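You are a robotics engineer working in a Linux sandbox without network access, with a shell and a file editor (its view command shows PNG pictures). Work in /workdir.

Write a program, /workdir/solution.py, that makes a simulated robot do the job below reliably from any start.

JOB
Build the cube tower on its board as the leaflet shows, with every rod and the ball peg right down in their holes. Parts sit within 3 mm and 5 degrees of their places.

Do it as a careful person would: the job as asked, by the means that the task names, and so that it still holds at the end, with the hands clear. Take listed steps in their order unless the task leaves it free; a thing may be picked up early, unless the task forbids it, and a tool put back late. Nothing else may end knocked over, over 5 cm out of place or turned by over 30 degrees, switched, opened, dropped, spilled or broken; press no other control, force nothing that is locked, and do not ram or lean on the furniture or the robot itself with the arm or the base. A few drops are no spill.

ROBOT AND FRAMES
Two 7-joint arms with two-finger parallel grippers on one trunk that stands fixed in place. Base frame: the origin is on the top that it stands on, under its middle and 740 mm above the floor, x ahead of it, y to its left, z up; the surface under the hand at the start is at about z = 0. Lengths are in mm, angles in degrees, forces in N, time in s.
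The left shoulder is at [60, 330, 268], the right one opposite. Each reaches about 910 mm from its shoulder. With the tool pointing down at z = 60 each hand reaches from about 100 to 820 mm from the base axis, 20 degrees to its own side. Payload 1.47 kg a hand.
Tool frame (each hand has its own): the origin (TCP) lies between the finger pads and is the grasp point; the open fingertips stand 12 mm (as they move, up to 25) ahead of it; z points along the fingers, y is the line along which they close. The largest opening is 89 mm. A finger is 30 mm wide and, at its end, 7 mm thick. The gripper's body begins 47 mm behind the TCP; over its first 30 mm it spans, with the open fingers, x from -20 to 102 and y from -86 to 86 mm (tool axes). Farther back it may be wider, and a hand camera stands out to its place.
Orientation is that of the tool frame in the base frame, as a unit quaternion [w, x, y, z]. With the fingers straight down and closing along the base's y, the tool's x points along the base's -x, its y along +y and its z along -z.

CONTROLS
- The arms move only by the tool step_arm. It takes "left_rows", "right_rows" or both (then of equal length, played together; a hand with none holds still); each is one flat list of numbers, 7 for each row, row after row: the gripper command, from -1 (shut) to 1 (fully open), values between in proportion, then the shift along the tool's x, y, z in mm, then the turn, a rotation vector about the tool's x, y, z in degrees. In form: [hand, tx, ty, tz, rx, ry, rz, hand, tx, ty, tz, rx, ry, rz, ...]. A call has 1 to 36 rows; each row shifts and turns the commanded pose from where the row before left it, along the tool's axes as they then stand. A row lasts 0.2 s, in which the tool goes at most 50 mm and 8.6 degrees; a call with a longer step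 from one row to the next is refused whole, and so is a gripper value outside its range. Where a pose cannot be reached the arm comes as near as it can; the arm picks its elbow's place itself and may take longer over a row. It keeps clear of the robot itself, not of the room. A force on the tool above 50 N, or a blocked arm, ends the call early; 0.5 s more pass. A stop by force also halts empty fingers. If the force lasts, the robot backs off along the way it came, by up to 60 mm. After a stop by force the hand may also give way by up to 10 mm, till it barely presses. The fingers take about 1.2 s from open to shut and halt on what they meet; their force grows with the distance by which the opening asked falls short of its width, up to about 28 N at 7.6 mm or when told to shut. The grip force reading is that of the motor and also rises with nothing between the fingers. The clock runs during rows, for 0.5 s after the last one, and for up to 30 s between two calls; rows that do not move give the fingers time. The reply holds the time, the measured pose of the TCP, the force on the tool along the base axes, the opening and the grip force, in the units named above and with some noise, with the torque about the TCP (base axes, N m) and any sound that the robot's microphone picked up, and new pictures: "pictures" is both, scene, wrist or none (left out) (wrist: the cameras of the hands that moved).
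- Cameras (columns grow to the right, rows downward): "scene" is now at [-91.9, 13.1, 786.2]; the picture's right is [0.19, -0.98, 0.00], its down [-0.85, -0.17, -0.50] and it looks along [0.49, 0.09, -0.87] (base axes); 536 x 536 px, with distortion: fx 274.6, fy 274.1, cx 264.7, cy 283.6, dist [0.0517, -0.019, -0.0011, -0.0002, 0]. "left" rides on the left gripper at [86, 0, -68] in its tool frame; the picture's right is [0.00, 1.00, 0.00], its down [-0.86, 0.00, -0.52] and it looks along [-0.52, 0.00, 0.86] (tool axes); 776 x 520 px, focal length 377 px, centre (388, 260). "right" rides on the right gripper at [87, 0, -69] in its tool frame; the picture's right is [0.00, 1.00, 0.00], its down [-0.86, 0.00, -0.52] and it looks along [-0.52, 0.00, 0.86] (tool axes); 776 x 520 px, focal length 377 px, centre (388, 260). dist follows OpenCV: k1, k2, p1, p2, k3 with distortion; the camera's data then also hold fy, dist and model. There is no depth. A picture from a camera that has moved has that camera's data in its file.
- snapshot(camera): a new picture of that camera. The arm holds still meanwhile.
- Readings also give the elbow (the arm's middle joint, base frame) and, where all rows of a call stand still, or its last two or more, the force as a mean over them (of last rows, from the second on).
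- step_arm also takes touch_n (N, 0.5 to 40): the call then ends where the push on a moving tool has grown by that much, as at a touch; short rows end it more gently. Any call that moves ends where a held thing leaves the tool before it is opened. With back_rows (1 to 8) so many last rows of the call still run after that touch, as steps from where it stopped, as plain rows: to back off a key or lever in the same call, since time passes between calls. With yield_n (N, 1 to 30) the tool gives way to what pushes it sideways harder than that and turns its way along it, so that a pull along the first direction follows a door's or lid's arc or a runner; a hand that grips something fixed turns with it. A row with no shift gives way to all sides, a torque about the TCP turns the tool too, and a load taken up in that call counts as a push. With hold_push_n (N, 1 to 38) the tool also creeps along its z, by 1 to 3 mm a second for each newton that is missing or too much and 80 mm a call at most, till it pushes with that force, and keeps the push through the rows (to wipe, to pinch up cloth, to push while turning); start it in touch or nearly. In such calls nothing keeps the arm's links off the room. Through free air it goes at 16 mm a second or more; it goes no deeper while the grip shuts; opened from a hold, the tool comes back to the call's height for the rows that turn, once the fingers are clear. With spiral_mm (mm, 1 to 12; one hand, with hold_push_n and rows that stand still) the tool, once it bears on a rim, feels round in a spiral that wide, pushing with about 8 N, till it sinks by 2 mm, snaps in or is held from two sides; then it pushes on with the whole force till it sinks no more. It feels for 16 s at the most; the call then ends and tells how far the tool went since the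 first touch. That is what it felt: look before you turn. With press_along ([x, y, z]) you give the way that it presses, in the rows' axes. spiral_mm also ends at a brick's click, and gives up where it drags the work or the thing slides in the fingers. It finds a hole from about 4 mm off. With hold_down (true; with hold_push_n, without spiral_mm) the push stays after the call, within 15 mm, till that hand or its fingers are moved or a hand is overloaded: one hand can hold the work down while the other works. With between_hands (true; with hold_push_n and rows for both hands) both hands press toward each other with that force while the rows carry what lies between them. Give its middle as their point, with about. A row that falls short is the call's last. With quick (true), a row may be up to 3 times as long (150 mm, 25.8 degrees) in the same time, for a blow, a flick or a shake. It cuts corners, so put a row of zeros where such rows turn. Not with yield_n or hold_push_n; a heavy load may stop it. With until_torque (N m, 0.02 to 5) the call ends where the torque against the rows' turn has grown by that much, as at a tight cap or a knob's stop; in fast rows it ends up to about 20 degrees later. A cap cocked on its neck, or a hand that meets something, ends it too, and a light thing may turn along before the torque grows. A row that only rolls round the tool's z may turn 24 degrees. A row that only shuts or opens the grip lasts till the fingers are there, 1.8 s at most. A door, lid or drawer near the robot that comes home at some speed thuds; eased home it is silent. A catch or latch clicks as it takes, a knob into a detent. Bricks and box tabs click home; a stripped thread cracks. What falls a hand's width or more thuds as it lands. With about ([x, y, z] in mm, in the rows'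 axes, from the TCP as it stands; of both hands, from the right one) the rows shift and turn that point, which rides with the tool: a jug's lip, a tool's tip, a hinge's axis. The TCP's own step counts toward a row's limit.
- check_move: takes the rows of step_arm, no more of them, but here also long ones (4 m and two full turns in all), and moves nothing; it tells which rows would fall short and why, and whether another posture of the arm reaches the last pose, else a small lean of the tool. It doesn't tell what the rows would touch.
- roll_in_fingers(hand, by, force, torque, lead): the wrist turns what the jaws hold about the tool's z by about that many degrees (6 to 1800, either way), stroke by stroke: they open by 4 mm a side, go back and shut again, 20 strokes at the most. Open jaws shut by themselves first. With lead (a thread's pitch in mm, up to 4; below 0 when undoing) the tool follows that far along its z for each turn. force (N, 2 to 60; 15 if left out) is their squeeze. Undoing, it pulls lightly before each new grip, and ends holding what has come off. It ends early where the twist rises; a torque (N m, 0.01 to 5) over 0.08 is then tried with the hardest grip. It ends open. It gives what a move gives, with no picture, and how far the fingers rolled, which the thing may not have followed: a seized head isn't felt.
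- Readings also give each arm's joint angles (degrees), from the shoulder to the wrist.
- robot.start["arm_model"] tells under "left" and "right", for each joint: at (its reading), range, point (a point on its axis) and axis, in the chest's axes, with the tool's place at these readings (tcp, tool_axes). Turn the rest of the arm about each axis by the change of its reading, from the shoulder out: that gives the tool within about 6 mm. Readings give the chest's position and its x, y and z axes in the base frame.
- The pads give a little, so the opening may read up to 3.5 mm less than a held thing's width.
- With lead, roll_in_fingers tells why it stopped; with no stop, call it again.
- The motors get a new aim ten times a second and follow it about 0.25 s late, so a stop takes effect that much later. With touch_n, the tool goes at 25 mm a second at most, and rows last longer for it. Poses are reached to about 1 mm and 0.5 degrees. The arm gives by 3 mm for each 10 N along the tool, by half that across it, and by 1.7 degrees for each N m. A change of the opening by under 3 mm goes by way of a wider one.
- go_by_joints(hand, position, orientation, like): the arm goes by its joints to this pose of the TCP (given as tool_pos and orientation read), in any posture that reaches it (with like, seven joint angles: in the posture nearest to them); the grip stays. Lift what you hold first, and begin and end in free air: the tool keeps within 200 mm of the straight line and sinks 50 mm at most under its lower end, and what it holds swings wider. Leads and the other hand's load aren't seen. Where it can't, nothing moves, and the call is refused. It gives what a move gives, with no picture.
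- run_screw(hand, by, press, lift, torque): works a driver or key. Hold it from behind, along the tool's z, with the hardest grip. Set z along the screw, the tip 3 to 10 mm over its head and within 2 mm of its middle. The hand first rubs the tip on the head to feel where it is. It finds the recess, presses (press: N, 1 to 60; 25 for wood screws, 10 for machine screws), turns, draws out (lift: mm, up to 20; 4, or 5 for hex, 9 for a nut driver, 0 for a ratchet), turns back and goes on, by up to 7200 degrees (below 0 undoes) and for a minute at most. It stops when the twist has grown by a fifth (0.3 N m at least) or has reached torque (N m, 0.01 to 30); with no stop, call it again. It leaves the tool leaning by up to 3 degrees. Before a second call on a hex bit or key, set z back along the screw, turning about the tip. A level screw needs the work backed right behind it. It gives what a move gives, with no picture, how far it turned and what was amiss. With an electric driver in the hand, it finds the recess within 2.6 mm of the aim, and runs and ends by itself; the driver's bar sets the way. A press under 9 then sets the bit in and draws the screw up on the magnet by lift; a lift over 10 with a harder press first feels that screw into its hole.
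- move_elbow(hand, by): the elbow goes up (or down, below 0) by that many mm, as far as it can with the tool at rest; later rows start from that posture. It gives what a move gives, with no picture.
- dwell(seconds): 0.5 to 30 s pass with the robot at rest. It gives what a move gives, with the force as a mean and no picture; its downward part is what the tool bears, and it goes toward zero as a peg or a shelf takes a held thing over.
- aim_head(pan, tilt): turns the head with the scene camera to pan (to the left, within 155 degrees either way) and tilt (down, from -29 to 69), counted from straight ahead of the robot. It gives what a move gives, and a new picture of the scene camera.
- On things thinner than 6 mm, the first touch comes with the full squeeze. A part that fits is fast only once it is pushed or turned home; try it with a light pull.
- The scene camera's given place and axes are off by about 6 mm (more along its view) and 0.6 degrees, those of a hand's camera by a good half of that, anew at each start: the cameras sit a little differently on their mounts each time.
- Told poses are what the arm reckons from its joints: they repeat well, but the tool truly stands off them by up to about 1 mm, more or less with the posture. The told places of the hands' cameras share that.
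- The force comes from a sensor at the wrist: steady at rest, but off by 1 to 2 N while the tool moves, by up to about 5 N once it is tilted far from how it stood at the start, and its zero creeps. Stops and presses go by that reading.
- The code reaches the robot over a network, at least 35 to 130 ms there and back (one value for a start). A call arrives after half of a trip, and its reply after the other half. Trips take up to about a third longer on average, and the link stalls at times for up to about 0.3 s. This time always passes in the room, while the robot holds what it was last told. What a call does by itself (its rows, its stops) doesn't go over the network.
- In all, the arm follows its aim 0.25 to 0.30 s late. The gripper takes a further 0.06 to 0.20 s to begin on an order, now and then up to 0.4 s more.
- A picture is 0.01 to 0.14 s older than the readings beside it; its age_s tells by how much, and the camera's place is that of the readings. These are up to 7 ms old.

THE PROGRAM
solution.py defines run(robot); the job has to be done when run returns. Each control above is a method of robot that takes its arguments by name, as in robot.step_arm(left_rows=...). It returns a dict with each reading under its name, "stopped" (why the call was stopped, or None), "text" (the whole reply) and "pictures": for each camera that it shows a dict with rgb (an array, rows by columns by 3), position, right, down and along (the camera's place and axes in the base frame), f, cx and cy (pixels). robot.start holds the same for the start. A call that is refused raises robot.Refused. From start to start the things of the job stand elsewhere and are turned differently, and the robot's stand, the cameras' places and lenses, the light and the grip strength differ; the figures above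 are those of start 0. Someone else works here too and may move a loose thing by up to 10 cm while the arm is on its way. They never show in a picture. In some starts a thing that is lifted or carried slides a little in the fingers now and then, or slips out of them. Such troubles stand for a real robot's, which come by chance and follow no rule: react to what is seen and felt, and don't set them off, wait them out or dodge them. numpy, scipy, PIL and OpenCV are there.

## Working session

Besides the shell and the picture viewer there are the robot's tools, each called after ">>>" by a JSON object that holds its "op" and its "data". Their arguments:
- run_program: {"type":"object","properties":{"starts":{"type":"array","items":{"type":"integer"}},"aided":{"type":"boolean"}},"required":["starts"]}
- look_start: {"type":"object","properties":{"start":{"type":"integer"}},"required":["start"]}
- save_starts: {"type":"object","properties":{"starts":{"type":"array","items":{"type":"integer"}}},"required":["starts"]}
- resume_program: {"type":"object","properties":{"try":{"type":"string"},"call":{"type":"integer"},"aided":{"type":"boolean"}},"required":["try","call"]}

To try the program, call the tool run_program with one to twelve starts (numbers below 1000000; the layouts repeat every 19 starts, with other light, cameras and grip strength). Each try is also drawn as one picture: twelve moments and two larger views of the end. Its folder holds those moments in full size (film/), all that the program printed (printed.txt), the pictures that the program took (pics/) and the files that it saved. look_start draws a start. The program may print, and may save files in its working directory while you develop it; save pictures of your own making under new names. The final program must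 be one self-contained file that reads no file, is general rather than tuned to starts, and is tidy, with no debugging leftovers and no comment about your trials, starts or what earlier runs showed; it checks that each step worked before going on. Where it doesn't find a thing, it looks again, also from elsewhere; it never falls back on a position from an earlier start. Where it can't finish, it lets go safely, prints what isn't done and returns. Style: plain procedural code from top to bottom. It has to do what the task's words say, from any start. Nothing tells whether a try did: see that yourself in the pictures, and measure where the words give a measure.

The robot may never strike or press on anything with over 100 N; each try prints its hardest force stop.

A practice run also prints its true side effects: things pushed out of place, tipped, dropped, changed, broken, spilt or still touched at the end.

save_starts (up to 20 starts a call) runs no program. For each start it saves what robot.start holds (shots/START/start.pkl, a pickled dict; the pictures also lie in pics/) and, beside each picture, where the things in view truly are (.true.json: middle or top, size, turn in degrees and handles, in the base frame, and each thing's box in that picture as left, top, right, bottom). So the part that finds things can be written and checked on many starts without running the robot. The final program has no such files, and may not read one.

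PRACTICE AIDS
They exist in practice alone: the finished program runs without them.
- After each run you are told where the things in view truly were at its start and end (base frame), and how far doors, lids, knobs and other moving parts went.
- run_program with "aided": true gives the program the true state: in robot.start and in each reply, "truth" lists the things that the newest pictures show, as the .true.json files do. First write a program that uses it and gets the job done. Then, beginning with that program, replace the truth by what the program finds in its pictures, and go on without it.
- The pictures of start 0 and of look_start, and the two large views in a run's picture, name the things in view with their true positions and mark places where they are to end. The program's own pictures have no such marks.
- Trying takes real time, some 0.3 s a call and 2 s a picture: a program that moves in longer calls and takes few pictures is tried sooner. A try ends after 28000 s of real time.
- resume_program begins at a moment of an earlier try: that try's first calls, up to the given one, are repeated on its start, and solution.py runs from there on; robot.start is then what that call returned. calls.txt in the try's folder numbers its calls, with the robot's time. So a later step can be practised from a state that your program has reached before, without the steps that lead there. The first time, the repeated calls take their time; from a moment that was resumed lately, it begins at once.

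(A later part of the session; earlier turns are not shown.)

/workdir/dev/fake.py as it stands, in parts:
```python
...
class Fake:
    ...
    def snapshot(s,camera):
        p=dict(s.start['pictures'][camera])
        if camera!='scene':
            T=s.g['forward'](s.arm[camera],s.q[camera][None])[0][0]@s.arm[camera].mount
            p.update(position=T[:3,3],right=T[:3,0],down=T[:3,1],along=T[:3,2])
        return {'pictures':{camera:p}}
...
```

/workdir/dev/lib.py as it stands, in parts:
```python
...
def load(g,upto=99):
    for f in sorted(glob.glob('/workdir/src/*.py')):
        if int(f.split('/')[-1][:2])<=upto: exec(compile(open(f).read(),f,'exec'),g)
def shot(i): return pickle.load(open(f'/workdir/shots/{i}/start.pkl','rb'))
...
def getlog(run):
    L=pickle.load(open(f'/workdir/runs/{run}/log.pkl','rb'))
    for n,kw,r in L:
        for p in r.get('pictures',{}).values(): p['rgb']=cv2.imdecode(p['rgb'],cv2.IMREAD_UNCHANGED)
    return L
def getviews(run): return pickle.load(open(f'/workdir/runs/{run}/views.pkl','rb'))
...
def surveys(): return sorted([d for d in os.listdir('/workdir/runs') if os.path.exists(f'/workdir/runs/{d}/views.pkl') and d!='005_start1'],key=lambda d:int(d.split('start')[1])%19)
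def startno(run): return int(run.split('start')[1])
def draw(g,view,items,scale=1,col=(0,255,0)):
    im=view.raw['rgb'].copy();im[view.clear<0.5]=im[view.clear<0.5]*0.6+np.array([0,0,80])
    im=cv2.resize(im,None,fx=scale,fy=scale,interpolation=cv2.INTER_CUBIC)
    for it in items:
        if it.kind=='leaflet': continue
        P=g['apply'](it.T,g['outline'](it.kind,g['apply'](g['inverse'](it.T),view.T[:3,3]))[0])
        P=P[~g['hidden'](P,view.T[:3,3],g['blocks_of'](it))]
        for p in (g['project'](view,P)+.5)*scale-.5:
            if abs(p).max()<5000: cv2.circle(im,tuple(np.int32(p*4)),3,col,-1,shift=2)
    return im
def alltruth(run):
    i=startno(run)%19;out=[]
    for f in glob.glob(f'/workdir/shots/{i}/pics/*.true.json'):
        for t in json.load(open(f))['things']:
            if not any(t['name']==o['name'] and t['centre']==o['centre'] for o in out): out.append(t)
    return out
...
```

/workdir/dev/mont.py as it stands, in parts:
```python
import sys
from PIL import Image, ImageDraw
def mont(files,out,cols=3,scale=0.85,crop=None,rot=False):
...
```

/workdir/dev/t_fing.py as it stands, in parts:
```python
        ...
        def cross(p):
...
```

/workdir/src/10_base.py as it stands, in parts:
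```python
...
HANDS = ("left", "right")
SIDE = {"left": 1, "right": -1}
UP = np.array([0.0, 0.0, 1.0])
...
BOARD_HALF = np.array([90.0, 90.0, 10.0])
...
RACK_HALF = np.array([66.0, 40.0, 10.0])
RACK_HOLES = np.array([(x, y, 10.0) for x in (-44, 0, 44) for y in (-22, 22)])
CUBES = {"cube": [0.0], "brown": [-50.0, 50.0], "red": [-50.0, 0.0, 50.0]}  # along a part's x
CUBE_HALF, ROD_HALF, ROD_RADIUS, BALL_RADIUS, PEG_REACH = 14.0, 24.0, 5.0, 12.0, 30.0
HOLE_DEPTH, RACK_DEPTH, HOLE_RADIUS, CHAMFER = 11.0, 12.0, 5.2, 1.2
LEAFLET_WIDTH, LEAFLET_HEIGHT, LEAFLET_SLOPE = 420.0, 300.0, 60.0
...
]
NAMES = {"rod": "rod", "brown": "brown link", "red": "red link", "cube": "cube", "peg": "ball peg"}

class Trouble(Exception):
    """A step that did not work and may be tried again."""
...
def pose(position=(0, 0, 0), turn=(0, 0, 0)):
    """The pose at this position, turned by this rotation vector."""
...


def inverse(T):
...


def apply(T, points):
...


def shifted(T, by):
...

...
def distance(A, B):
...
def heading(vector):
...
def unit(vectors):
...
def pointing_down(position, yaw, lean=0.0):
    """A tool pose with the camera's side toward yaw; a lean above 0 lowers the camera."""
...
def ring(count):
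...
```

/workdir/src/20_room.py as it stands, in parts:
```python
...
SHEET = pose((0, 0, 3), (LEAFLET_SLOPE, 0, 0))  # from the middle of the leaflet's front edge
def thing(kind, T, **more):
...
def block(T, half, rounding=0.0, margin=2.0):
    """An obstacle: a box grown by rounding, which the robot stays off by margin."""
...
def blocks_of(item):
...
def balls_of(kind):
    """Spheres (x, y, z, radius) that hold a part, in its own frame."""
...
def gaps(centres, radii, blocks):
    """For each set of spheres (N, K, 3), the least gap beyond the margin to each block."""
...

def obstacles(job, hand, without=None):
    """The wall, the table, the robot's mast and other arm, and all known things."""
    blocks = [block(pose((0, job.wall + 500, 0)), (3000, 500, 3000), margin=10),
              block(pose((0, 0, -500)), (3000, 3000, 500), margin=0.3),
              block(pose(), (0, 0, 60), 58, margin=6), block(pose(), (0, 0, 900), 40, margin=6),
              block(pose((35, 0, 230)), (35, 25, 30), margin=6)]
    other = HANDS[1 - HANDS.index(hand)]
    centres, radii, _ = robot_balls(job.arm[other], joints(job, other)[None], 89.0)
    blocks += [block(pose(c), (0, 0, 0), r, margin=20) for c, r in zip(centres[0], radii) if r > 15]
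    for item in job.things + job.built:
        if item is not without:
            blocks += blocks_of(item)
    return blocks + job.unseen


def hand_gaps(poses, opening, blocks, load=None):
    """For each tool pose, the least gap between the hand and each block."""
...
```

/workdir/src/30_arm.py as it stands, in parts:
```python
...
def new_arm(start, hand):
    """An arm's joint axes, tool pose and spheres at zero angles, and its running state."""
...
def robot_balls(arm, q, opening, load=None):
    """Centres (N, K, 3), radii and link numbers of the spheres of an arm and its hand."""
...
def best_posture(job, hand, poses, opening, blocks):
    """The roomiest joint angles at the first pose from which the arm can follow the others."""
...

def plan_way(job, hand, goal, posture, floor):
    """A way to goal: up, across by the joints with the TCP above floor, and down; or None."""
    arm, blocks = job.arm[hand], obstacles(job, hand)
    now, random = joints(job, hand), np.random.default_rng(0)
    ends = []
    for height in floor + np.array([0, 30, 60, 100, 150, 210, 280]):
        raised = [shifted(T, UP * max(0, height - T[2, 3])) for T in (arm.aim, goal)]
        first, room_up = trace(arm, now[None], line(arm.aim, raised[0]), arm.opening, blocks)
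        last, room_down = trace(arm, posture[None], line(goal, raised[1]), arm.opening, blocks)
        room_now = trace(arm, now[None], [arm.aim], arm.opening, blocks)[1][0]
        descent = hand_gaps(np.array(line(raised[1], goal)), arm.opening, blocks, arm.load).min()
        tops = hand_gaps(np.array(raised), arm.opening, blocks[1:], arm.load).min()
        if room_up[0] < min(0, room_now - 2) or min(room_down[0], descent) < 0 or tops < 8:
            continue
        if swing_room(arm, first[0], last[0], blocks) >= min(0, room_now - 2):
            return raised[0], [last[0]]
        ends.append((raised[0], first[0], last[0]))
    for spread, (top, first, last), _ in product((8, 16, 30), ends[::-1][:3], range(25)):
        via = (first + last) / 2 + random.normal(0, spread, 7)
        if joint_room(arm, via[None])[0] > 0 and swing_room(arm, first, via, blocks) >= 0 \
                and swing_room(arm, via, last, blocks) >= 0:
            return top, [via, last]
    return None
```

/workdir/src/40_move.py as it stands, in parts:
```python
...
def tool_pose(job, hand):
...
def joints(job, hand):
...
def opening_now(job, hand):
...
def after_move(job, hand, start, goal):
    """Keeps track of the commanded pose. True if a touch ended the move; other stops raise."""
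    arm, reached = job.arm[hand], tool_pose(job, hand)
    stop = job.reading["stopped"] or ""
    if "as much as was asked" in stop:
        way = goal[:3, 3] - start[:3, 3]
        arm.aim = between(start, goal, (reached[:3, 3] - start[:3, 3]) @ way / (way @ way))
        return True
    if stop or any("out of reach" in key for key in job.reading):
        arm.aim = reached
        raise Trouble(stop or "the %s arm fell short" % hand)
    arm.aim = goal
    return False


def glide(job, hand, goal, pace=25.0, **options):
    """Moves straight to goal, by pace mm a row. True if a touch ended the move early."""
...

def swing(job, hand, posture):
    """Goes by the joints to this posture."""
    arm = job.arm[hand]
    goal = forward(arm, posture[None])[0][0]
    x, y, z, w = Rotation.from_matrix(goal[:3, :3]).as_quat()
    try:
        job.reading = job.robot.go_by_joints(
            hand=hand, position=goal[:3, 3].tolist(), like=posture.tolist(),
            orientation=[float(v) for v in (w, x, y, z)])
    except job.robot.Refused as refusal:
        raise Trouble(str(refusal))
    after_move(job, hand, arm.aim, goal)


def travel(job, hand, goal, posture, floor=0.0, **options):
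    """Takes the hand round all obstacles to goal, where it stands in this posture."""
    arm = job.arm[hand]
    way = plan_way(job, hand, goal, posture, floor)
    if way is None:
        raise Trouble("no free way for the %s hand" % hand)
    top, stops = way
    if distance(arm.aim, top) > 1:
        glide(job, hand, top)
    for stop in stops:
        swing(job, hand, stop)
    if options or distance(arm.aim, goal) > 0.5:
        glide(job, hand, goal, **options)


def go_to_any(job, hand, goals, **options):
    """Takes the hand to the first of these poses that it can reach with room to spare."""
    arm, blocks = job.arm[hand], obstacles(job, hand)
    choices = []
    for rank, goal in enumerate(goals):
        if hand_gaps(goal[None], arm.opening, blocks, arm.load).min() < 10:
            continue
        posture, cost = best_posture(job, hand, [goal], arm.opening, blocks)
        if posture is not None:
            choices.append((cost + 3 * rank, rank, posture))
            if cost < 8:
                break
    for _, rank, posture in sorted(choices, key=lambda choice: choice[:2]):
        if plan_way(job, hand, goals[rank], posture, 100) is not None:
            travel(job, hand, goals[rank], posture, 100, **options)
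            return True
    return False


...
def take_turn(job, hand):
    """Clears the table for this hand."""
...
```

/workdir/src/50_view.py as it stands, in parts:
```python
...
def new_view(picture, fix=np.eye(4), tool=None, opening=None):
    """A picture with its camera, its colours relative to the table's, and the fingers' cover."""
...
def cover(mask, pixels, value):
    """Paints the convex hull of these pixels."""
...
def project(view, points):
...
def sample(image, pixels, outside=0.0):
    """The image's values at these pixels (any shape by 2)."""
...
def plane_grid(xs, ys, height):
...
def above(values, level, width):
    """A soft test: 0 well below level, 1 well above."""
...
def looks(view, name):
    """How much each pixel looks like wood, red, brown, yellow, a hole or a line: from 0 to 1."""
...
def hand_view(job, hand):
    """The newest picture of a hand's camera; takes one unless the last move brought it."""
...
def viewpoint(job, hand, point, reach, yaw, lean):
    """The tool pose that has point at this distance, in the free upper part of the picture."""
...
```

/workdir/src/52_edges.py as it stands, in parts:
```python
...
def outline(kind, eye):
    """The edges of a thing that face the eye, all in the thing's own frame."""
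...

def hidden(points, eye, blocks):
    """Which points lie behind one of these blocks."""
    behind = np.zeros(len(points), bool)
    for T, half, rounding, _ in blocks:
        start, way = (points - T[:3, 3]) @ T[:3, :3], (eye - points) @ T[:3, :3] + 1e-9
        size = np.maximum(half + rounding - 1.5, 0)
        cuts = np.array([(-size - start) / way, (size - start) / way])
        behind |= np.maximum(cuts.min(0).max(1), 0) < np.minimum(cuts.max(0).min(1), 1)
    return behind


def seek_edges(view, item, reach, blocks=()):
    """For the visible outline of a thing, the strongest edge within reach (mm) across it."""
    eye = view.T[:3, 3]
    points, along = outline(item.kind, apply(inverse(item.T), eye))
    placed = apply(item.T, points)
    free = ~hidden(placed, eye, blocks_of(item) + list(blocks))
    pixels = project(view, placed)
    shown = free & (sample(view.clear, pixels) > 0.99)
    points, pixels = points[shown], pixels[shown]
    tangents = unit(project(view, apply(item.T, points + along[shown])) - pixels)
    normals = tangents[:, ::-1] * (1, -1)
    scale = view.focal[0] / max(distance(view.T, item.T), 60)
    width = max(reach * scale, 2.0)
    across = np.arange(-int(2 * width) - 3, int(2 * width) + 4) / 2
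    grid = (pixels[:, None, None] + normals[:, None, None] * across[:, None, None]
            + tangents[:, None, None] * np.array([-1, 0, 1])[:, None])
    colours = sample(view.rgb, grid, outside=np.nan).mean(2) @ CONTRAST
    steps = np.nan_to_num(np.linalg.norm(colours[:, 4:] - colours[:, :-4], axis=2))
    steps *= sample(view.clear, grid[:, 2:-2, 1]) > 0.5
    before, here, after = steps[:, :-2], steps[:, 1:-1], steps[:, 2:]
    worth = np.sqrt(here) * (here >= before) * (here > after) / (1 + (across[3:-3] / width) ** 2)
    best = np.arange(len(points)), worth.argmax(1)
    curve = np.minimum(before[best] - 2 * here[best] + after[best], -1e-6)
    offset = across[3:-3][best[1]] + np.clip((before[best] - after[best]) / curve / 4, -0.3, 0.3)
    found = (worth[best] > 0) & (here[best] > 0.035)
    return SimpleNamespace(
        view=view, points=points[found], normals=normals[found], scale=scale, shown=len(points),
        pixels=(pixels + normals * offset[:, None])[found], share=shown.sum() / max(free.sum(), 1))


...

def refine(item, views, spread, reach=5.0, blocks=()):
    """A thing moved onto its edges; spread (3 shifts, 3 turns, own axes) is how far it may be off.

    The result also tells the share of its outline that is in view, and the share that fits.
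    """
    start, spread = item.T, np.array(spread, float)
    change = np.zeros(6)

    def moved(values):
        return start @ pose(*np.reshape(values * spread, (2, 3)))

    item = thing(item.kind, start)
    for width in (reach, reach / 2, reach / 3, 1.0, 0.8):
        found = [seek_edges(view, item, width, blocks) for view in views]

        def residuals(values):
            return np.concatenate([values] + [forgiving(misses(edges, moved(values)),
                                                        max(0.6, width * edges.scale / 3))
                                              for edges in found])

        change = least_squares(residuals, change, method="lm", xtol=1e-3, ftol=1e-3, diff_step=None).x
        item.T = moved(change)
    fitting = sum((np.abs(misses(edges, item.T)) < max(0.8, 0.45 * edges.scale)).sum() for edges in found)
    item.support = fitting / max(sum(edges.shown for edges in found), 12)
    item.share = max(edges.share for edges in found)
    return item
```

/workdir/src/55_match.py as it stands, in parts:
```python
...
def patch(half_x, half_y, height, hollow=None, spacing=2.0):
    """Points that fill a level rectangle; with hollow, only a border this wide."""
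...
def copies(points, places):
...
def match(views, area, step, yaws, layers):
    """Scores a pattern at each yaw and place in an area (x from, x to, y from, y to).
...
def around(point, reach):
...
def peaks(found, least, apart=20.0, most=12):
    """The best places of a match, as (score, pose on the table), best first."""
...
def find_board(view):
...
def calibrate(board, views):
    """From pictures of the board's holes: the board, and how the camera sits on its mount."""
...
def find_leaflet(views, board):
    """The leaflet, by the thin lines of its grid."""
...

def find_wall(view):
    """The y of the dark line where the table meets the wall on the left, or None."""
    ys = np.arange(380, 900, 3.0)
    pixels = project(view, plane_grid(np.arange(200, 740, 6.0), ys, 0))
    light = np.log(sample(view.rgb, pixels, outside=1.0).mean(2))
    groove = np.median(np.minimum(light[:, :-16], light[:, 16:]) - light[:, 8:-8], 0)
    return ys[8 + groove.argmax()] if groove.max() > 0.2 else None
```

```bash
cd /workdir; python3 - <<'E'
p='/workdir/src/52_edges.py';s=open(p).read()
s=s.replace('''def hidden(points, eye, blocks):
    """Which points lie behind one of these blocks."""''','''def hidden(points, eye, blocks, margin=0.8):
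    """Which points lie behind one of these blocks."""''')
s=s.replace("size = np.maximum(half + rounding - 1.5, 0)","size = np.maximum(half + rounding + margin, 0)")
s=s.replace("free = ~hidden(placed, eye, blocks_of(item) + list(blocks))","free = ~(hidden(placed, eye, blocks_of(item), -1.6) | hidden(placed, eye, blocks))")
s=s.replace('''method="lm", xtol=1e-3, ftol=1e-3, diff_step=None).x''','''method="lm", xtol=1e-3, ftol=1e-3).x''')
s=s.replace('''def refine(item, views, spread, reach=5.0, blocks=()):
    """A thing moved onto its edges; spread (3 shifts, 3 turns, own axes) is how far it may be off.

    The result also tells the share of its outline that is in view, and the share that fits.
    """''','''def refine(item, views, spread, reach=5.0, blocks=()):
    """A thing moved onto its edges; spread (3 shifts, 3 turns, own axes) is how far it may be off.

    The result also tells the share of its outline that is in view, and how much of that fits.
    """''')
open(p,'w').write(s)
p='/workdir/dev/lib.py';s=open(p).read()
s=s.replace("g['blocks_of'](it))]","g['blocks_of'](it),-1.6)]")
open(p,'w').write(s)
p='/workdir/src/30_arm.py';s=open(p).read()
s=s.replace('''def plan_way(job, hand, goal, posture, floor):
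    """A way to goal: up, across by the joints with the TCP above floor, and down; or None."""''','''def plan_way(job, hand, goal, posture):
    """A way to goal: up as far as needed, across by the joints, and down; or None."""''')
s=s.replace("for height in floor + np.array([0, 30, 60, 100, 150, 210, 280]):","for height in max(arm.aim[2, 3], goal[2, 3]) + np.array([-400, -60, 0, 25, 55, 90, 140, 200]):")
open(p,'w').write(s)
p='/workdir/src/40_move.py';s=open(p).read()
s=s.replace("def travel(job, hand, goal, posture, floor=0.0, **options):","def travel(job, hand, goal, posture):")
s=s.replace("plan_way(job, hand, goal, posture, floor)","plan_way(job, hand, goal, posture)")
s=s.replace("""    if options or distance(arm.aim, goal) > 0.5:
        glide(job, hand, goal, **options)""","""    if distance(arm.aim, goal) > 0.5:
        glide(job, hand, goal)""")
s=s.replace("def go_to_any(job, hand, goals, **options):","def go_to_any(job, hand, goals):")
s=s.replace("posture, 100) is","posture) is").replace("posture, 100, **options)","posture)")
s=s.replace('''    stop = job.reading["stopped"] or ""
''','''    stop = job.reading["stopped"] or ""
    if arm.load is not None and opening_now(job, hand) < WIDTH[arm.load.kind] - 5:
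        stop = "the %s slipped out of the fingers" % NAMES[arm.load.kind]
''')
s=s.replace('''    if stop or any("out of reach" in key for key in job.reading):
        arm.aim = reached
''','''    if stop or any("out of reach" in key for key in job.reading):
        arm.aim = reached
        if "it sank" in stop:
            return True
''')
open(p,'w').write(s)
p='/workdir/src/10_base.py';s=open(p).read()
s=s.replace('''NAMES = {''','''KIT = {"rack": 2, "red": 3, "brown": 2, "cube": 1, "peg": 1, "rod": 11}
WIDTH = {"rod": 10.0, "brown": 10.0, "red": 28.0, "cube": 28.0, "peg": 24.0}  # where it is gripped
NAMES = {''')
open(p,'w').write(s)
E
cat > src/57_things.py <<'E'
# ---------------------------------------------------------------- finding the loose things

ON_TABLE = [5, 5, 0.7, 0.01, 0.01, 6]  # how far a thing that rests on the table may be off


def lacking(job, kind):
    held = [arm.load for arm in job.arm.values() if arm.load is not None]
    return KIT[kind] - sum(item.kind == kind for item in job.things + job.built + held)


def loose(job, kind):
    return [item for item in job.things if item.kind == kind]


def forget(job, item):
    """Drops a thing, and the rods that stood in it, from what is known."""
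    job.things = [other for other in job.things
                  if other is not item and getattr(other, "rack", None) is not item]


def mask_leaflet(job, view):
    """Takes the leaflet, whose drawings have the parts' colours, out of a view."""
    for leaflet in loose(job, "leaflet"):
        sheet = patch(LEAFLET_WIDTH / 2, LEAFLET_HEIGHT / 2, 0, spacing=20)
        sheet = apply(leaflet.T @ SHEET, sheet + (0, LEAFLET_HEIGHT / 2, 0))
        ahead = sheet[(sheet - view.T[:3, 3]) @ view.T[:3, 2] > 40]
        if len(ahead) > 2:
            cover(view.clear, project(view, ahead), 0)
    return view


def screens(job, item):
    """What may hide a thing: the things near it, what the hands hold, the arms' feet, the mast."""
    blocks = [block(pose(arm.shoulder * (1, 1, 0)), (0, 0, 260), 48) for arm in job.arm.values()]
    blocks.append(block(pose(), (0, 0, 260), 48))
    held = [thing(arm.load.kind, tool_pose(job, hand) @ arm.load.T)
            for hand, arm in job.arm.items() if arm.load is not None]
    for other in job.things + job.built + held:
        if other is not item and other.kind != "leaflet" and distance(other.T, item.T) < 260 \
                and other.T[2, 3] > item.T[2, 3] - (45 if item.kind in ("rod", "peg") else 3):
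            blocks += blocks_of(other)
    return blocks


def overlap(first, second):
    """Whether two things would be in each other."""
    points = balls_of(first.kind)[:1 if first.kind == "peg" else None, :3]
    if first.kind == "rack":
        points = patch(RACK_HALF[0] - 10, RACK_HALF[1] - 10, 0, spacing=15)
    return gaps(apply(first.T, points)[None], 0, blocks_of(second)).min() < -0.5


def best_fit(job, item, views, reach):
    """A thing refined in the views that show it best: near, whole and from above."""
    def worth(view):
        ray = view.T[:3, 3] - item.T[:3, 3]
        points = apply(item.T, outline(item.kind, apply(inverse(item.T), view.T[:3, 3]))[0][::5])
        return sample(view.clear, project(view, points)).mean() ** 3 * ray[2] ** 2 / (ray @ ray) ** 1.5

    spread = [5, 5, 1, 0.01, 0.01, 0.01] if item.kind == "peg" else ON_TABLE
    fits = [refine(item, [view], spread, reach, screens(job, item))
            for view in sorted(views, key=worth)[-2:]]
    return max(fits, key=lambda fit: fit.support * min(fit.share + 0.2, 1))


def guesses(job, kind, views, area):
    """Rough poses at which the pictures have the colours of such a thing."""
    if kind == "rack":
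        layers = [("wood", patch(63, 37, 20, spacing=3), 1),
                  ("wood", patch(80, 54, 10, hollow=9, spacing=3), -0.7)]
        found = peaks(match(views, area, 3, np.arange(0, 180, 6), layers), 0.35, 40, 10)
        return [shifted(T, UP * RACK_HALF[2]) for _, T in found]
    if kind == "peg":
        found = peaks(match(views, area, 2, [0], [("yellow", 7 * ring(10) + 32 * UP, 1)]), 0.3, 25, 4)
        racks = [(rack, hole) for rack in loose(job, "rack") for hole in RACK_HOLES]
        homes = [rack.T @ pose(hole + UP * (PEG_REACH - RACK_DEPTH)) for rack, hole in racks]
        return [next((home for home in homes if distance(home, shifted(T, UP * 38)) < 12),
                     shifted(T, UP * PEG_REACH)) for _, T in found]
    places = np.outer(CUBES[kind], (1, 0, 0))
    layers = [(kind, copies(patch(12, 12, height, hollow=3), places), 0.5) for height in (2, 27)]
    layers.append((kind, copies(patch(21, 21, 14, hollow=3), places), -0.4))
    yaws = np.arange(0, 90, 10) if kind == "cube" else np.arange(0, 180, 4)
    return [shifted(T, UP * CUBE_HALF) for _, T in peaks(match(views, area, 2.5, yaws, layers), 0.42, 20, 10)]


def find(job, kind, views, area):
    """Adds the things of this kind that the views show in an area and that are not yet known."""
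    def is_new(item):
        return not any(overlap(item, other) for other in job.things + job.built)

    hopes = [thing(kind, T) for T in guesses(job, kind, views, area)]
    fits = [best_fit(job, item, views, 6) for item in hopes if is_new(item)]
    find.debug = [(f.T[:3, 3].round(1), round(heading(f.T[:3, 0]), 1), round(f.support, 2), round(f.share, 2)) for f in fits]
    for fit in sorted(fits, key=lambda fit: -fit.support):
        if fit.support > 0.55 and fit.share > 0.6 and is_new(fit) and lacking(job, kind):
            job.things.append(fit)


def rod_shows(job, rod, view):
    """Whether a rod stands in its rack's hole; None where the view cannot tell."""
    mouth, top = (apply(rod.T, 2.5 * ring(8) + UP * height) for height in (-13, ROD_HALF))
    both, eye = np.vstack([mouth, top]), view.T[:3, 3]
    above_rack = [item for item in screens(job, rod) if item[0] is not rod.rack.T]
    if sample(view.clear, project(view, both)).min() < 1 or unit(eye - top[0])[2] < 0.7 \
            or hidden(both + UP, eye, above_rack).any():
        return None
    wood = sample(view.rgb, project(view, apply(rod.T, 14 * ring(16) - 12 * UP)))
    votes = (np.median(sample(view.rgb, project(view, mouth))[:, 1]) > 0.4 * np.median(wood[:, 1]),
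             sample(looks(view, "wood"), project(view, top)).mean() < 0.4,
             refine(rod, [view], [0.5, 0.5, 0.5, 1, 1, 0.01], 2, screens(job, rod)).support > 0.38)
    return sum(votes) >= 2


def count_rods(job, rack, views):
    """Brings the rods of a rack up to date with its pose and with what the views show."""
    for index, hole in enumerate(RACK_HOLES):
        known = [rod for rod in loose(job, "rod") if rod.rack is rack and rod.hole == index]
        rod = known[0] if known else thing("rod", None, rack=rack, hole=index)
        rod.T = rack.T @ pose(hole + UP * (ROD_HALF - RACK_DEPTH))
        if any(distance(peg.T, rod.T) < 15 for peg in loose(job, "peg")):
            forget(job, rod)
            continue
        if known or lacking(job, "rod"):
            nearest = sorted(views, key=lambda view: distance(view.T, rod.T))
            answers = (rod_shows(job, rod, view) for view in nearest)
            there = next((answer for answer in answers if answer is not None), None)
            if there and not known:
                job.things.append(rod)
            elif there is not None and not there:
                forget(job, rod)


def take_stock(job, views, area):
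    """Looks for all that is lacking in these views."""
    for kind in ("rack", "red", "brown", "cube", "peg"):
        if lacking(job, kind):
            find(job, kind, views, area)
    for rack in loose(job, "rack"):
        count_rods(job, rack, views)


def update(job, view, point):
    """Checks the things round point against a close view, and finds again those that have moved."""
    for item in list(job.things):
        if item.kind in KIT and item.kind != "rod" and np.linalg.norm(item.T[:2, 3] - point[:2]) < 170:
            fit = best_fit(job, item, [view], 4)
            if fit.share > 0.35 and fit.support > 0.55:
                item.T, item.view = fit.T, view
            elif fit.share > 0.6 and fit.support < 0.4:
                forget(job, item)
    take_stock(job, [view], around(point, 220))


E
cat > src/60_start.py <<'E'
# ---------------------------------------------------------------- getting to know the table

def look(job, hand, goals):
    """A picture from the first of these tool poses that the hand can get to: none, or one."""
    take_turn(job, hand)
    return [mask_leaflet(job, hand_view(job, hand))] if go_to_any(job, hand, goals) else []


def bearing(job, hand, point):
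    """The yaw at which the wrist is in the middle of its range, with the hand over point."""
    return heading(np.asarray(point) - job.arm[hand].shoulder)


def look_down(job, hand, point, reach=380.0, turn=0.0):
    """A picture of the table round this point, from above."""
    ahead = bearing(job, hand, point) + turn
    return look(job, hand, [viewpoint(job, hand, point, reach, ahead + by, lean)
                            for lean in (-6, 6) for by in (0, 50, -50, 100, -100)])


def locate_board(job):
    """Finds the board roughly with the scene camera, turning the head if need be."""
    for pan in (None, 0, 25, -25):
        reply = job.reading if pan is None else job.robot.aim_head(pan=pan, tilt=58)
        view = new_view(reply["pictures"]["scene"])
        job.board = find_board(view)
        if job.board is not None:
            return view
    raise Trouble("the board is not to be seen")


def locate_wall(job):
    """Looks for the wall while the left arm is over the board, where it does not hide it."""
    for pan in (None, 30, 55):
        reply = (job.robot.snapshot(camera="scene") if pan is None
                 else job.robot.aim_head(pan=pan, tilt=50))
        wall = find_wall([new_view(reply["pictures"]["scene"])])
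        if wall is not None:
            job.wall = wall - 10
            return


def learn_camera(job, hand):
    """Measures the board, and how the hand's camera sits, in pictures from several sides."""
    middle, views = job.board.T[:3, 3], []
    ahead = bearing(job, hand, middle)
    for more in (0, 40):
        for turn, height, back in ((-100, 190, 0), (0, 110, 0), (100, 190, 0), (0, 220, 50)):
            views += look(job, hand, [
                pointing_down(middle + UP * (height + more + up), ahead + turn * share) @ pose((-back, 0, 0))
                for up in (0, 60) for share in (1, 0.6)])
        board, fix = calibrate(job.board, views)
        if board is not None:
            job.arm[hand].camera_fix, job.board.T = fix, board.T
            return
    raise Trouble("the %s camera does not make out the board's holes" % hand)


def locate_leaflet(job, hand):
    views = []
    for aside in (0, 150, -150):
        point = job.board.T[:3, 3] + (300, aside, 60)
        views += look(job, hand, [viewpoint(job, hand, point, 440, 180 + by * SIDE[hand], lean)
                                  for lean in (20, 10) for by in (10, 30, 50)])
        leaflet = find_leaflet(views, job.board)
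        if leaflet is not None:
            job.things.append(leaflet)
            job.unseen = job.unseen[:1]
            return


def table_area(job):
    x, y = job.board.T[:2, 3]
    return max(x - 380, 10), x + 440, y - 590, y + 590


def survey(job, hand, turn=0.0, reach=380.0):
    """Pictures of this hand's side of the table."""
    x, y = job.board.T[:2, 3]
    views = []
    for ahead, aside in ((-120, 150), (-120, 400), (130, 400), (130, 150)):
        views += look_down(job, hand, (x + ahead, y + SIDE[hand] * aside, 0), reach, turn)
    return views


def all_found(job):
    return not any(lacking(job, kind) for kind in KIT)


def search(job, point=None):
    """Looks for what is lacking: round point first, then all over, from more and more sides."""
    if point is not None:
        hand = job.busy
        for reach, turn in ((300, 0), (330, 90), (330, -90)):
            if not all_found(job):
                take_stock(job, look_down(job, hand, point * (1, 1, 0), reach, turn), around(point, 300))
    for reach, turn in ((380, 0), (330, 70), (330, -70)):
        for hand in sorted(HANDS, key=lambda hand: hand != job.busy):
            if not all_found(job):
                take_stock(job, survey(job, hand, turn, reach), table_area(job))


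def learn_table(job):
    view = locate_board(job)
    centres, radii, _ = robot_balls(job.arm["left"], joints(job, "left")[None], 89.0)
    job.wall = max((find_wall([view]) or 465) - 10, (centres[0, :, 1] + radii).max() + 11)
    x, y = job.board.T[:2, 3]
    job.things.append(job.board)
    job.unseen = [block(pose(), (3000, 3000, 60)), block(pose((x + 350, y, 0)), (150, 400, 135)),
                  block(pose((x + 400, y, 0)), (125, 400, 265))]
    learn_camera(job, "left")
    locate_wall(job)
    locate_leaflet(job, "left")
    views = survey(job, "left")
    job.wall = find_wall(views) or job.wall
    learn_camera(job, "right")
    take_stock(job, views + survey(job, "right"), table_area(job))
    search(job)
    job.unseen = job.unseen[1:]


E
python3 - <<'E'
p='/workdir/src/55_match.py';s=open(p).read()
old=s[s.index("def find_wall("):]
new='''def find_wall(views):
    """The y of the dark line where the table meets the wall on the left, or None."""
    ys, found = np.arange(380, 900, 3.0), []
    for view in views:
        pixels = project(view, plane_grid(np.arange(100, 740, 6.0), ys, 0))
        light = np.log(sample(view.rgb, pixels, outside=1.0).mean(2))
        shown = sample(view.clear, pixels) > 0.99
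        groove = np.minimum(light[:, :-16], light[:, 16:]) - light[:, 8:-8]
        groove = (np.clip(groove, 0, 0.3) * (shown[:, :-16] & shown[:, 16:])).mean(0)
        found.append((groove.max(), ys[8 + groove.argmax()]))
    find_wall.debug = found
    strength, y = max(found, default=(0, None))
    return y if strength > 0.09 else None


'''
s=s.replace(old,new)
open(p,'w').write(s)
E
cd dev; cat > t_det.py <<'E'
from lib import *
import time
load(globals())
np.set_printoptions(suppress=True,linewidth=250)
C=pickle.load(open('cal.pkl','rb'));J={}
for run in surveys():
    if sys.argv[1:] and str(startno(run)) not in sys.argv[1:]: continue
    V=getviews(run);L=getlog(run);st=L[0][2]
    board=thing('board',C[run,'left'][0])
    job=SimpleNamespace(things=[board,thing('leaflet',C[run,'leaflet'])],built=[],arm={h:new_arm(st,h) for h in HANDS},board=board,reading=st)
    vs=[mask_leaflet(job,new_view(raw,C[run,h][1],tool,op)) for tag,h,tool,op,raw in V if tag=='survey']
    x,y=board.T[:2,3];t=time.time();T=alltruth(run);s=''
    take_stock(job,vs,table_area(job))
    for kind in KIT:
        s+=' | '+kind+(' LACK%d'%lacking(job,kind) if lacking(job,kind) else '')
        if kind=='rod': continue
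        for it in loose(job,kind): s+=' %.2f'%it.support+('z%.0f'%it.T[2,3] if kind=='peg' else '')
    w=[]
    for vv in [[new_view(r['pictures']['scene'])] for n,kw,r in L if 'scene' in r.get('pictures',{})]+[vs[:4]]:
        find_wall(vv);w.append('%.2f %d'%(max(find_wall.debug)[0],max(find_wall.debug)[1]-y))
    print(startno(run),s,round(time.time()-t,1),w)
    J[startno(run)%19]=[(it.kind,it.T) for it in job.things]
    if sys.argv[1:]: mont([draw(globals(),v,job.things) for v in vs],'../v/a.png',3,0.8)
if not sys.argv[1:]: pickle.dump(J,open('layouts.pkl','wb'))
E
python3 t_det.py
```

```text
0  | rack 0.98 0.97 | red 0.88 0.88 0.81 | brown 0.86 0.77 | cube 0.93 | peg 0.83z30 | rod 5.5 ['0.21 602', '0.15 605', '0.16 605']
20  | rack 0.91 0.78 | red 0.88 0.85 0.85 | brown 0.89 0.79 | cube 0.86 | peg 0.83z36 | rod 5.3 ['0.18 612', '0.13 612', '0.15 600']
21  | rack 0.92 0.84 | red 0.90 0.89 0.89 | brown 0.85 0.84 | cube 0.93 | peg 0.88z36 | rod 5.3 ['0.23 601', '0.16 601', '0.17 604']
22  | rack 0.93 0.87 | red 0.88 0.86 0.86 | brown 0.86 0.82 | cube 0.97 | peg 0.83z30 | rod 5.7 ['0.25 586', '0.16 586', '0.16 607']
23  | rack 0.94 0.85 | red 0.94 0.92 0.91 | brown 0.93 0.92 | cube 0.89 | peg 0.75z36 | rod 5.6 ['0.24 609', '0.19 609', '0.16 609']
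5  | rack 0.92 0.84 | red 0.94 0.94 0.83 | brown 0.87 0.80 | cube 0.95 | peg 0.83z37 | rod 5.4 ['0.25 606', '0.20 603', '0.26 603']
25  | rack 0.95 0.75 | red 0.90 0.86 0.84 | brown 0.85 0.81 | cube 0.90 | peg 0.75z30 | rod 5.2 ['0.25 609', '0.16 606', '0.16 603']
26  | rack 0.91 0.91 | red 0.89 0.82 0.77 | brown 0.83 0.82 | cube 0.84 | peg 0.83z30 | rod 5.3 ['0.25 626', '0.19 626', '0.17 608']
27  | rack 0.90 0.89 | red 0.93 0.92 0.90 | brown 0.73 0.69 | cube 0.83 | peg 1.00z30 | rod 5.7 ['0.10 606', '0.03 606', '0.25 603']
28  | rack 0.85 0.78 | red 0.94 0.89 0.85 | brown 0.74 0.70 | cube 0.79 | peg 0.75z35 | rod 5.5 ['0.22 612', '0.19 612', '0.16 603']
15  | rack 0.95 0.90 | red 0.94 0.91 0.84 | brown 0.97 0.87 | cube 0.95 | peg 0.75z30 | rod 5.1 ['0.25 590', '0.17 590', '0.21 599']
```

```bash
cd /workdir; sed -i 's/    job.wall = find_wall(views) or job.wall/    job.wall = (find_wall(views) or job.wall + 6) - 6/' src/60_start.py
cat > src/70_grasp.py <<'E'
# ---------------------------------------------------------------- choosing a grasp

LEANS = (0, -12, 12, -24, 24, -36, -48)
FINGER_LEVEL = {"rod": -3.0, "peg": -12.0, "cube": -10.0, "red": -10.0, "brown": -10.0}
TURNS = {"rod": 18, "peg": 18, "cube": 4, "red": 2, "brown": 2}  # in how many ways it looks alike


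def grip_on(kind, lean):
    """The tool's pose in a part's frame, with the fingers' lowest corner at FINGER_LEVEL."""
    rise = 10 * np.cos(np.radians(lean)) + 15 * abs(np.sin(np.radians(lean)))
    return pointing_down(UP * (FINGER_LEVEL[kind] + rise), 0, lean) @ pose((0, 0, -15))


def alike(kind, T):
    return [T @ pose(turn=UP * yaw) for yaw in np.arange(TURNS[kind]) * 360 / TURNS[kind]]


def best_station(job, hand, kind, places, grip, blocks):
    """Of these poses of a part, the one at which a hand with this grip has most room.

    The hand has to get there from above and back. Gives the cost, the part's pose, the
    opening of the fingers and the posture at HOVER above it; or None.
    """
    options = []
    for place, play in product(places, (16, 8)):
        tool, opening = place @ grip, WIDTH[kind] + play
        column = np.array([shifted(tool, UP * height) for height in (0, 6, 14, 25, 38, HOVER)])
        room = hand_gaps(column, opening, blocks).min(0)
        if room.min() >= 0:
            twist = abs((heading(np.cross(tool[:3, 1], -UP)) - bearing(job, hand, tool[:3, 3]) + 180) % 360 - 180)
            cost = 4 * max(0, 6 - room[2:].min()) + (16 - play) + 0.03 * twist
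            options.append((cost, place, opening))
    best = None
    for cost, place, opening in sorted(options, key=lambda option: option[0]):
        if best is not None and cost > best.cost - 4:
            break
        poses = [shifted(place @ grip, UP * height) for height in (HOVER, HOVER / 2, 0)]
        posture, effort = best_posture(job, hand, poses, opening, blocks)
        if posture is not None and (best is None or cost + effort < best.cost):
            best = SimpleNamespace(cost=cost + effort, place=place, opening=opening, posture=posture)
    return best


def plan_grasp(job, item, slot, hands=HANDS):
    """The hand and grip with which a part is best taken up and put in its slot, or None."""
    best = None
    hands = sorted(hands, key=lambda hand: np.linalg.norm(job.arm[hand].shoulder - item.T[:3, 3]))
    for lean, hand in product(LEANS, hands):
        cost = 0.6 * abs(lean) + 8 * hands.index(hand)
        if best is not None and cost > best.cost - 4:
            continue
        grip, blocks = grip_on(item.kind, lean), obstacles(job, hand, without=item, other_arm=False)
        own = [(T, half, rounding, -3.0) for T, half, rounding, _ in blocks_of(item)]
        take = best_station(job, hand, item.kind, alike(item.kind, item.T), grip, blocks + own)
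        if take is None or best is not None and cost + take.cost > best.cost:
            continue
        put = best_station(job, hand, item.kind, alike(item.kind, slot.T), grip, blocks)
        if put is not None and (best is None or cost + take.cost + put.cost < best.cost):
            best = SimpleNamespace(cost=cost + take.cost + put.cost, hand=hand, lean=lean, grip=grip,
                                   take=take, put=put, item=item)
    return best


def choose_part(job, slot):
    """A grasp on a part for this slot; those near the tower go first, while it is still low."""
    def order(item):
        return getattr(item, "failures", 0), np.linalg.norm(item.T[:2, 3] - job.board.T[:2, 3])

    plans = []
    for item in sorted(loose(job, slot.kind), key=order):
        plan = plan_grasp(job, item, slot)
        if plan is not None:
            if plan.cost < 45:
                return plan
            plans.append(plan)
    return min(plans, key=lambda plan: (order(plan.item)[0], plan.cost), default=None)


def slots_of(job):
    """The leaflet's places, in order, each with its kind of part and its pose."""
    foot = shifted(job.board.T, -UP * BOARD_HALF[2])
    return [thing(kind, foot @ pose((x, y, height), (0, 0, direction)))
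            for kind, places, height, direction in STEPS for x, y in places]


E
python3 - <<'E'
p='/workdir/src/20_room.py';s=open(p).read()
s=s.replace("def obstacles(job, hand, without=None):","def obstacles(job, hand, without=None, other_arm=True):")
s=s.replace('''    other = HANDS[1 - HANDS.index(hand)]
    centres, radii, _ = robot_balls(job.arm[other], joints(job, other)[None], 89.0)
    blocks += [block(pose(c), (0, 0, 0), r, margin=20) for c, r in zip(centres[0], radii) if r > 15]
''','''    blocks += [block(pose(arm.shoulder * (1, 1, 0)), (45, 45, 0), 20, margin=4) for arm in job.arm.values()]
    other = HANDS[1 - HANDS.index(hand)]
    centres, radii, links = robot_balls(job.arm[other], joints(job, other)[None], 89.0)
    blocks += [block(pose(centre), (0, 0, 0), radius, margin=20)
               for centre, radius, link in zip(centres[0], radii, links)
               if radius > 15 and (other_arm or link == 1)]
''')
open(p,'w').write(s)
p='/workdir/src/10_base.py';s=open(p).read()
s=s.replace('''KIT = {''','''HOVER = 50.0  # how high over a grasp the hand stops to look
KIT = {''')
open(p,'w').write(s)
E
cd dev; cat > t_plan.py <<'E'
from lib import *
import time
load(globals())
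np.set_printoptions(suppress=True,linewidth=250)
J=pickle.load(open('layouts.pkl','rb'))
for i,items in J.items():
    if sys.argv[1:] and str(i) not in sys.argv[1:]: continue
    st=shot(i)
    things=[thing(k,T) for k,T in items]
    job=SimpleNamespace(things=things,built=[],arm={h:new_arm(st,h) for h in HANDS},board=things[0],reading=st,unseen=[],wall=things[0].T[1,3]+597)
    s='';t=time.time()
    for slot in slots_of(job):
        p=choose_part(job,slot)
        if p is None:
            s+=' %s:NONE'%slot.kind;forget(job,loose(job,slot.kind)[0])
        else:
            s+=' %s:%s%d/%.0f'%(slot.kind[:2],p.hand[0].upper(),p.lean,p.cost);forget(job,p.item)
            if sys.argv[1:]: print(slot.kind,p.hand,p.lean,p.item.T[:2,3].round(),round(p.take.cost),p.take.opening,p.take.posture.round(),round(p.put.cost),p.put.opening,p.put.posture.round())
        job.built.append(slot)
    print(i,s,round(time.time()-t,1))
E
python3 t_plan.py
```

```text
0  ro:R0/0 ro:R0/4 ro:L0/0 ro:R0/8 br:R0/10 br:L24/39 ro:R0/4 ro:R0/9 ro:L0/3 ro:R0/8 re:R0/4 re:L0/4 ro:L0/8 ro:L0/6 re:R0/3 ro:R0/8 cu:L12/10 pe:R0/0 5.6
1  ro:R0/7 ro:R0/8 ro:L0/9 ro:L0/8 br:L0/4 br:L0/6 ro:R0/9 ro:R0/8 ro:L0/9 ro:R0/8 re:R0/4 re:L0/7 ro:R0/8 ro:L0/10 re:R0/5 ro:R0/8 cu:L0/2 pe:L0/8 7.9
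2  ro:L0/8 ro:L0/0 ro:L0/8 ro:L0/8 br:L0/3 br:L0/2 ro:L0/7 ro:R0/8 ro:L0/8 ro:L12/8 re:R0/2 re:R0/6 ro:R0/8 ro:L0/8 re:R0/3 ro:R0/8 cu:L0/3 pe:L0/8 6.8
3  ro:L0/0 ro:R0/7 ro:L0/0 ro:L0/8 br:L0/1 br:R0/10 ro:L0/0 ro:L0/0 ro:L0/8 ro:L0/8 re:R0/3 re:R0/3 ro:L0/0 ro:L0/7 re:R0/4 ro:L0/8 cu:L0/1 pe:R0/0 4.1
4  ro:L0/1 ro:L0/0 ro:R0/7 ro:R0/0 br:L0/3 br:R0/12 ro:L0/0 ro:L0/0 ro:L0/8 ro:R0/6 re:R0/4 re:R0/2 ro:L0/0 ro:L0/0 re:R0/2 ro:L0/8 cu:L0/3 pe:R0/9 3.4
5  ro:L0/1 ro:L0/0 ro:L0/8 ro:R12/12 br:L0/7 br:L0/3 ro:L0/0 ro:L0/0 ro:L-12/15 ro:R12/13 re:R0/3 re:R0/3 ro:L0/0 ro:L0/0 re:R0/3 ro:L-12/17 cu:L0/3 pe:R12/14 9.9
6  ro:R0/3 ro:L0/8 ro:R0/4 ro:L0/16 br:L0/3 br:R12/29 ro:L0/8 ro:R12/14 ro:L0/3 ro:R12/15 re:R0/3 re:R0/4 ro:L0/8 ro:L12/14 re:R0/4 ro:L-12/16 cu:R0/10 pe:R12/16 9.4
7  ro:R0/9 ro:R0/8 ro:R0/0 ro:R0/9 br:L0/3 br:R12/19 ro:R0/8 ro:R0/8 ro:R0/0 ro:R0/9 re:R0/3 re:L0/10 ro:R0/8 ro:R0/9 re:R0/4 ro:R0/7 cu:L0/2 pe:R0/1 5.2
8  ro:L0/0 ro:R0/0 ro:R0/0 ro:L0/8 br:L0/2 br:L0/2 ro:L0/0 ro:R0/0 ro:R0/0 ro:R0/8 re:R0/4 re:L0/12 ro:L0/1 ro:R0/6 re:R0/3 ro:R0/8 cu:L0/2 pe:L0/8 3.5
9  ro:R0/4 ro:R0/0 ro:L0/0 ro:L0/0 br:R0/12 br:L0/1 ro:R0/7 ro:R0/0 ro:L0/0 ro:L0/0 re:R0/3 re:L0/14 ro:R0/11 ro:L0/0 re:R0/3 ro:L0/0 cu:L0/2 pe:R0/2 2.4
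15  ro:L0/8 ro:L0/1 ro:L0/0 ro:L12/21 br:L-12/22 br:R0/17 ro:L0/8 ro:L0/7 ro:L0/6 ro:L12/18 re:R0/3 re:R0/8 ro:L-12/18 ro:R0/8 re:R0/4 ro:R0/11 cu:L0/1 pe:R0/9 8.1
```

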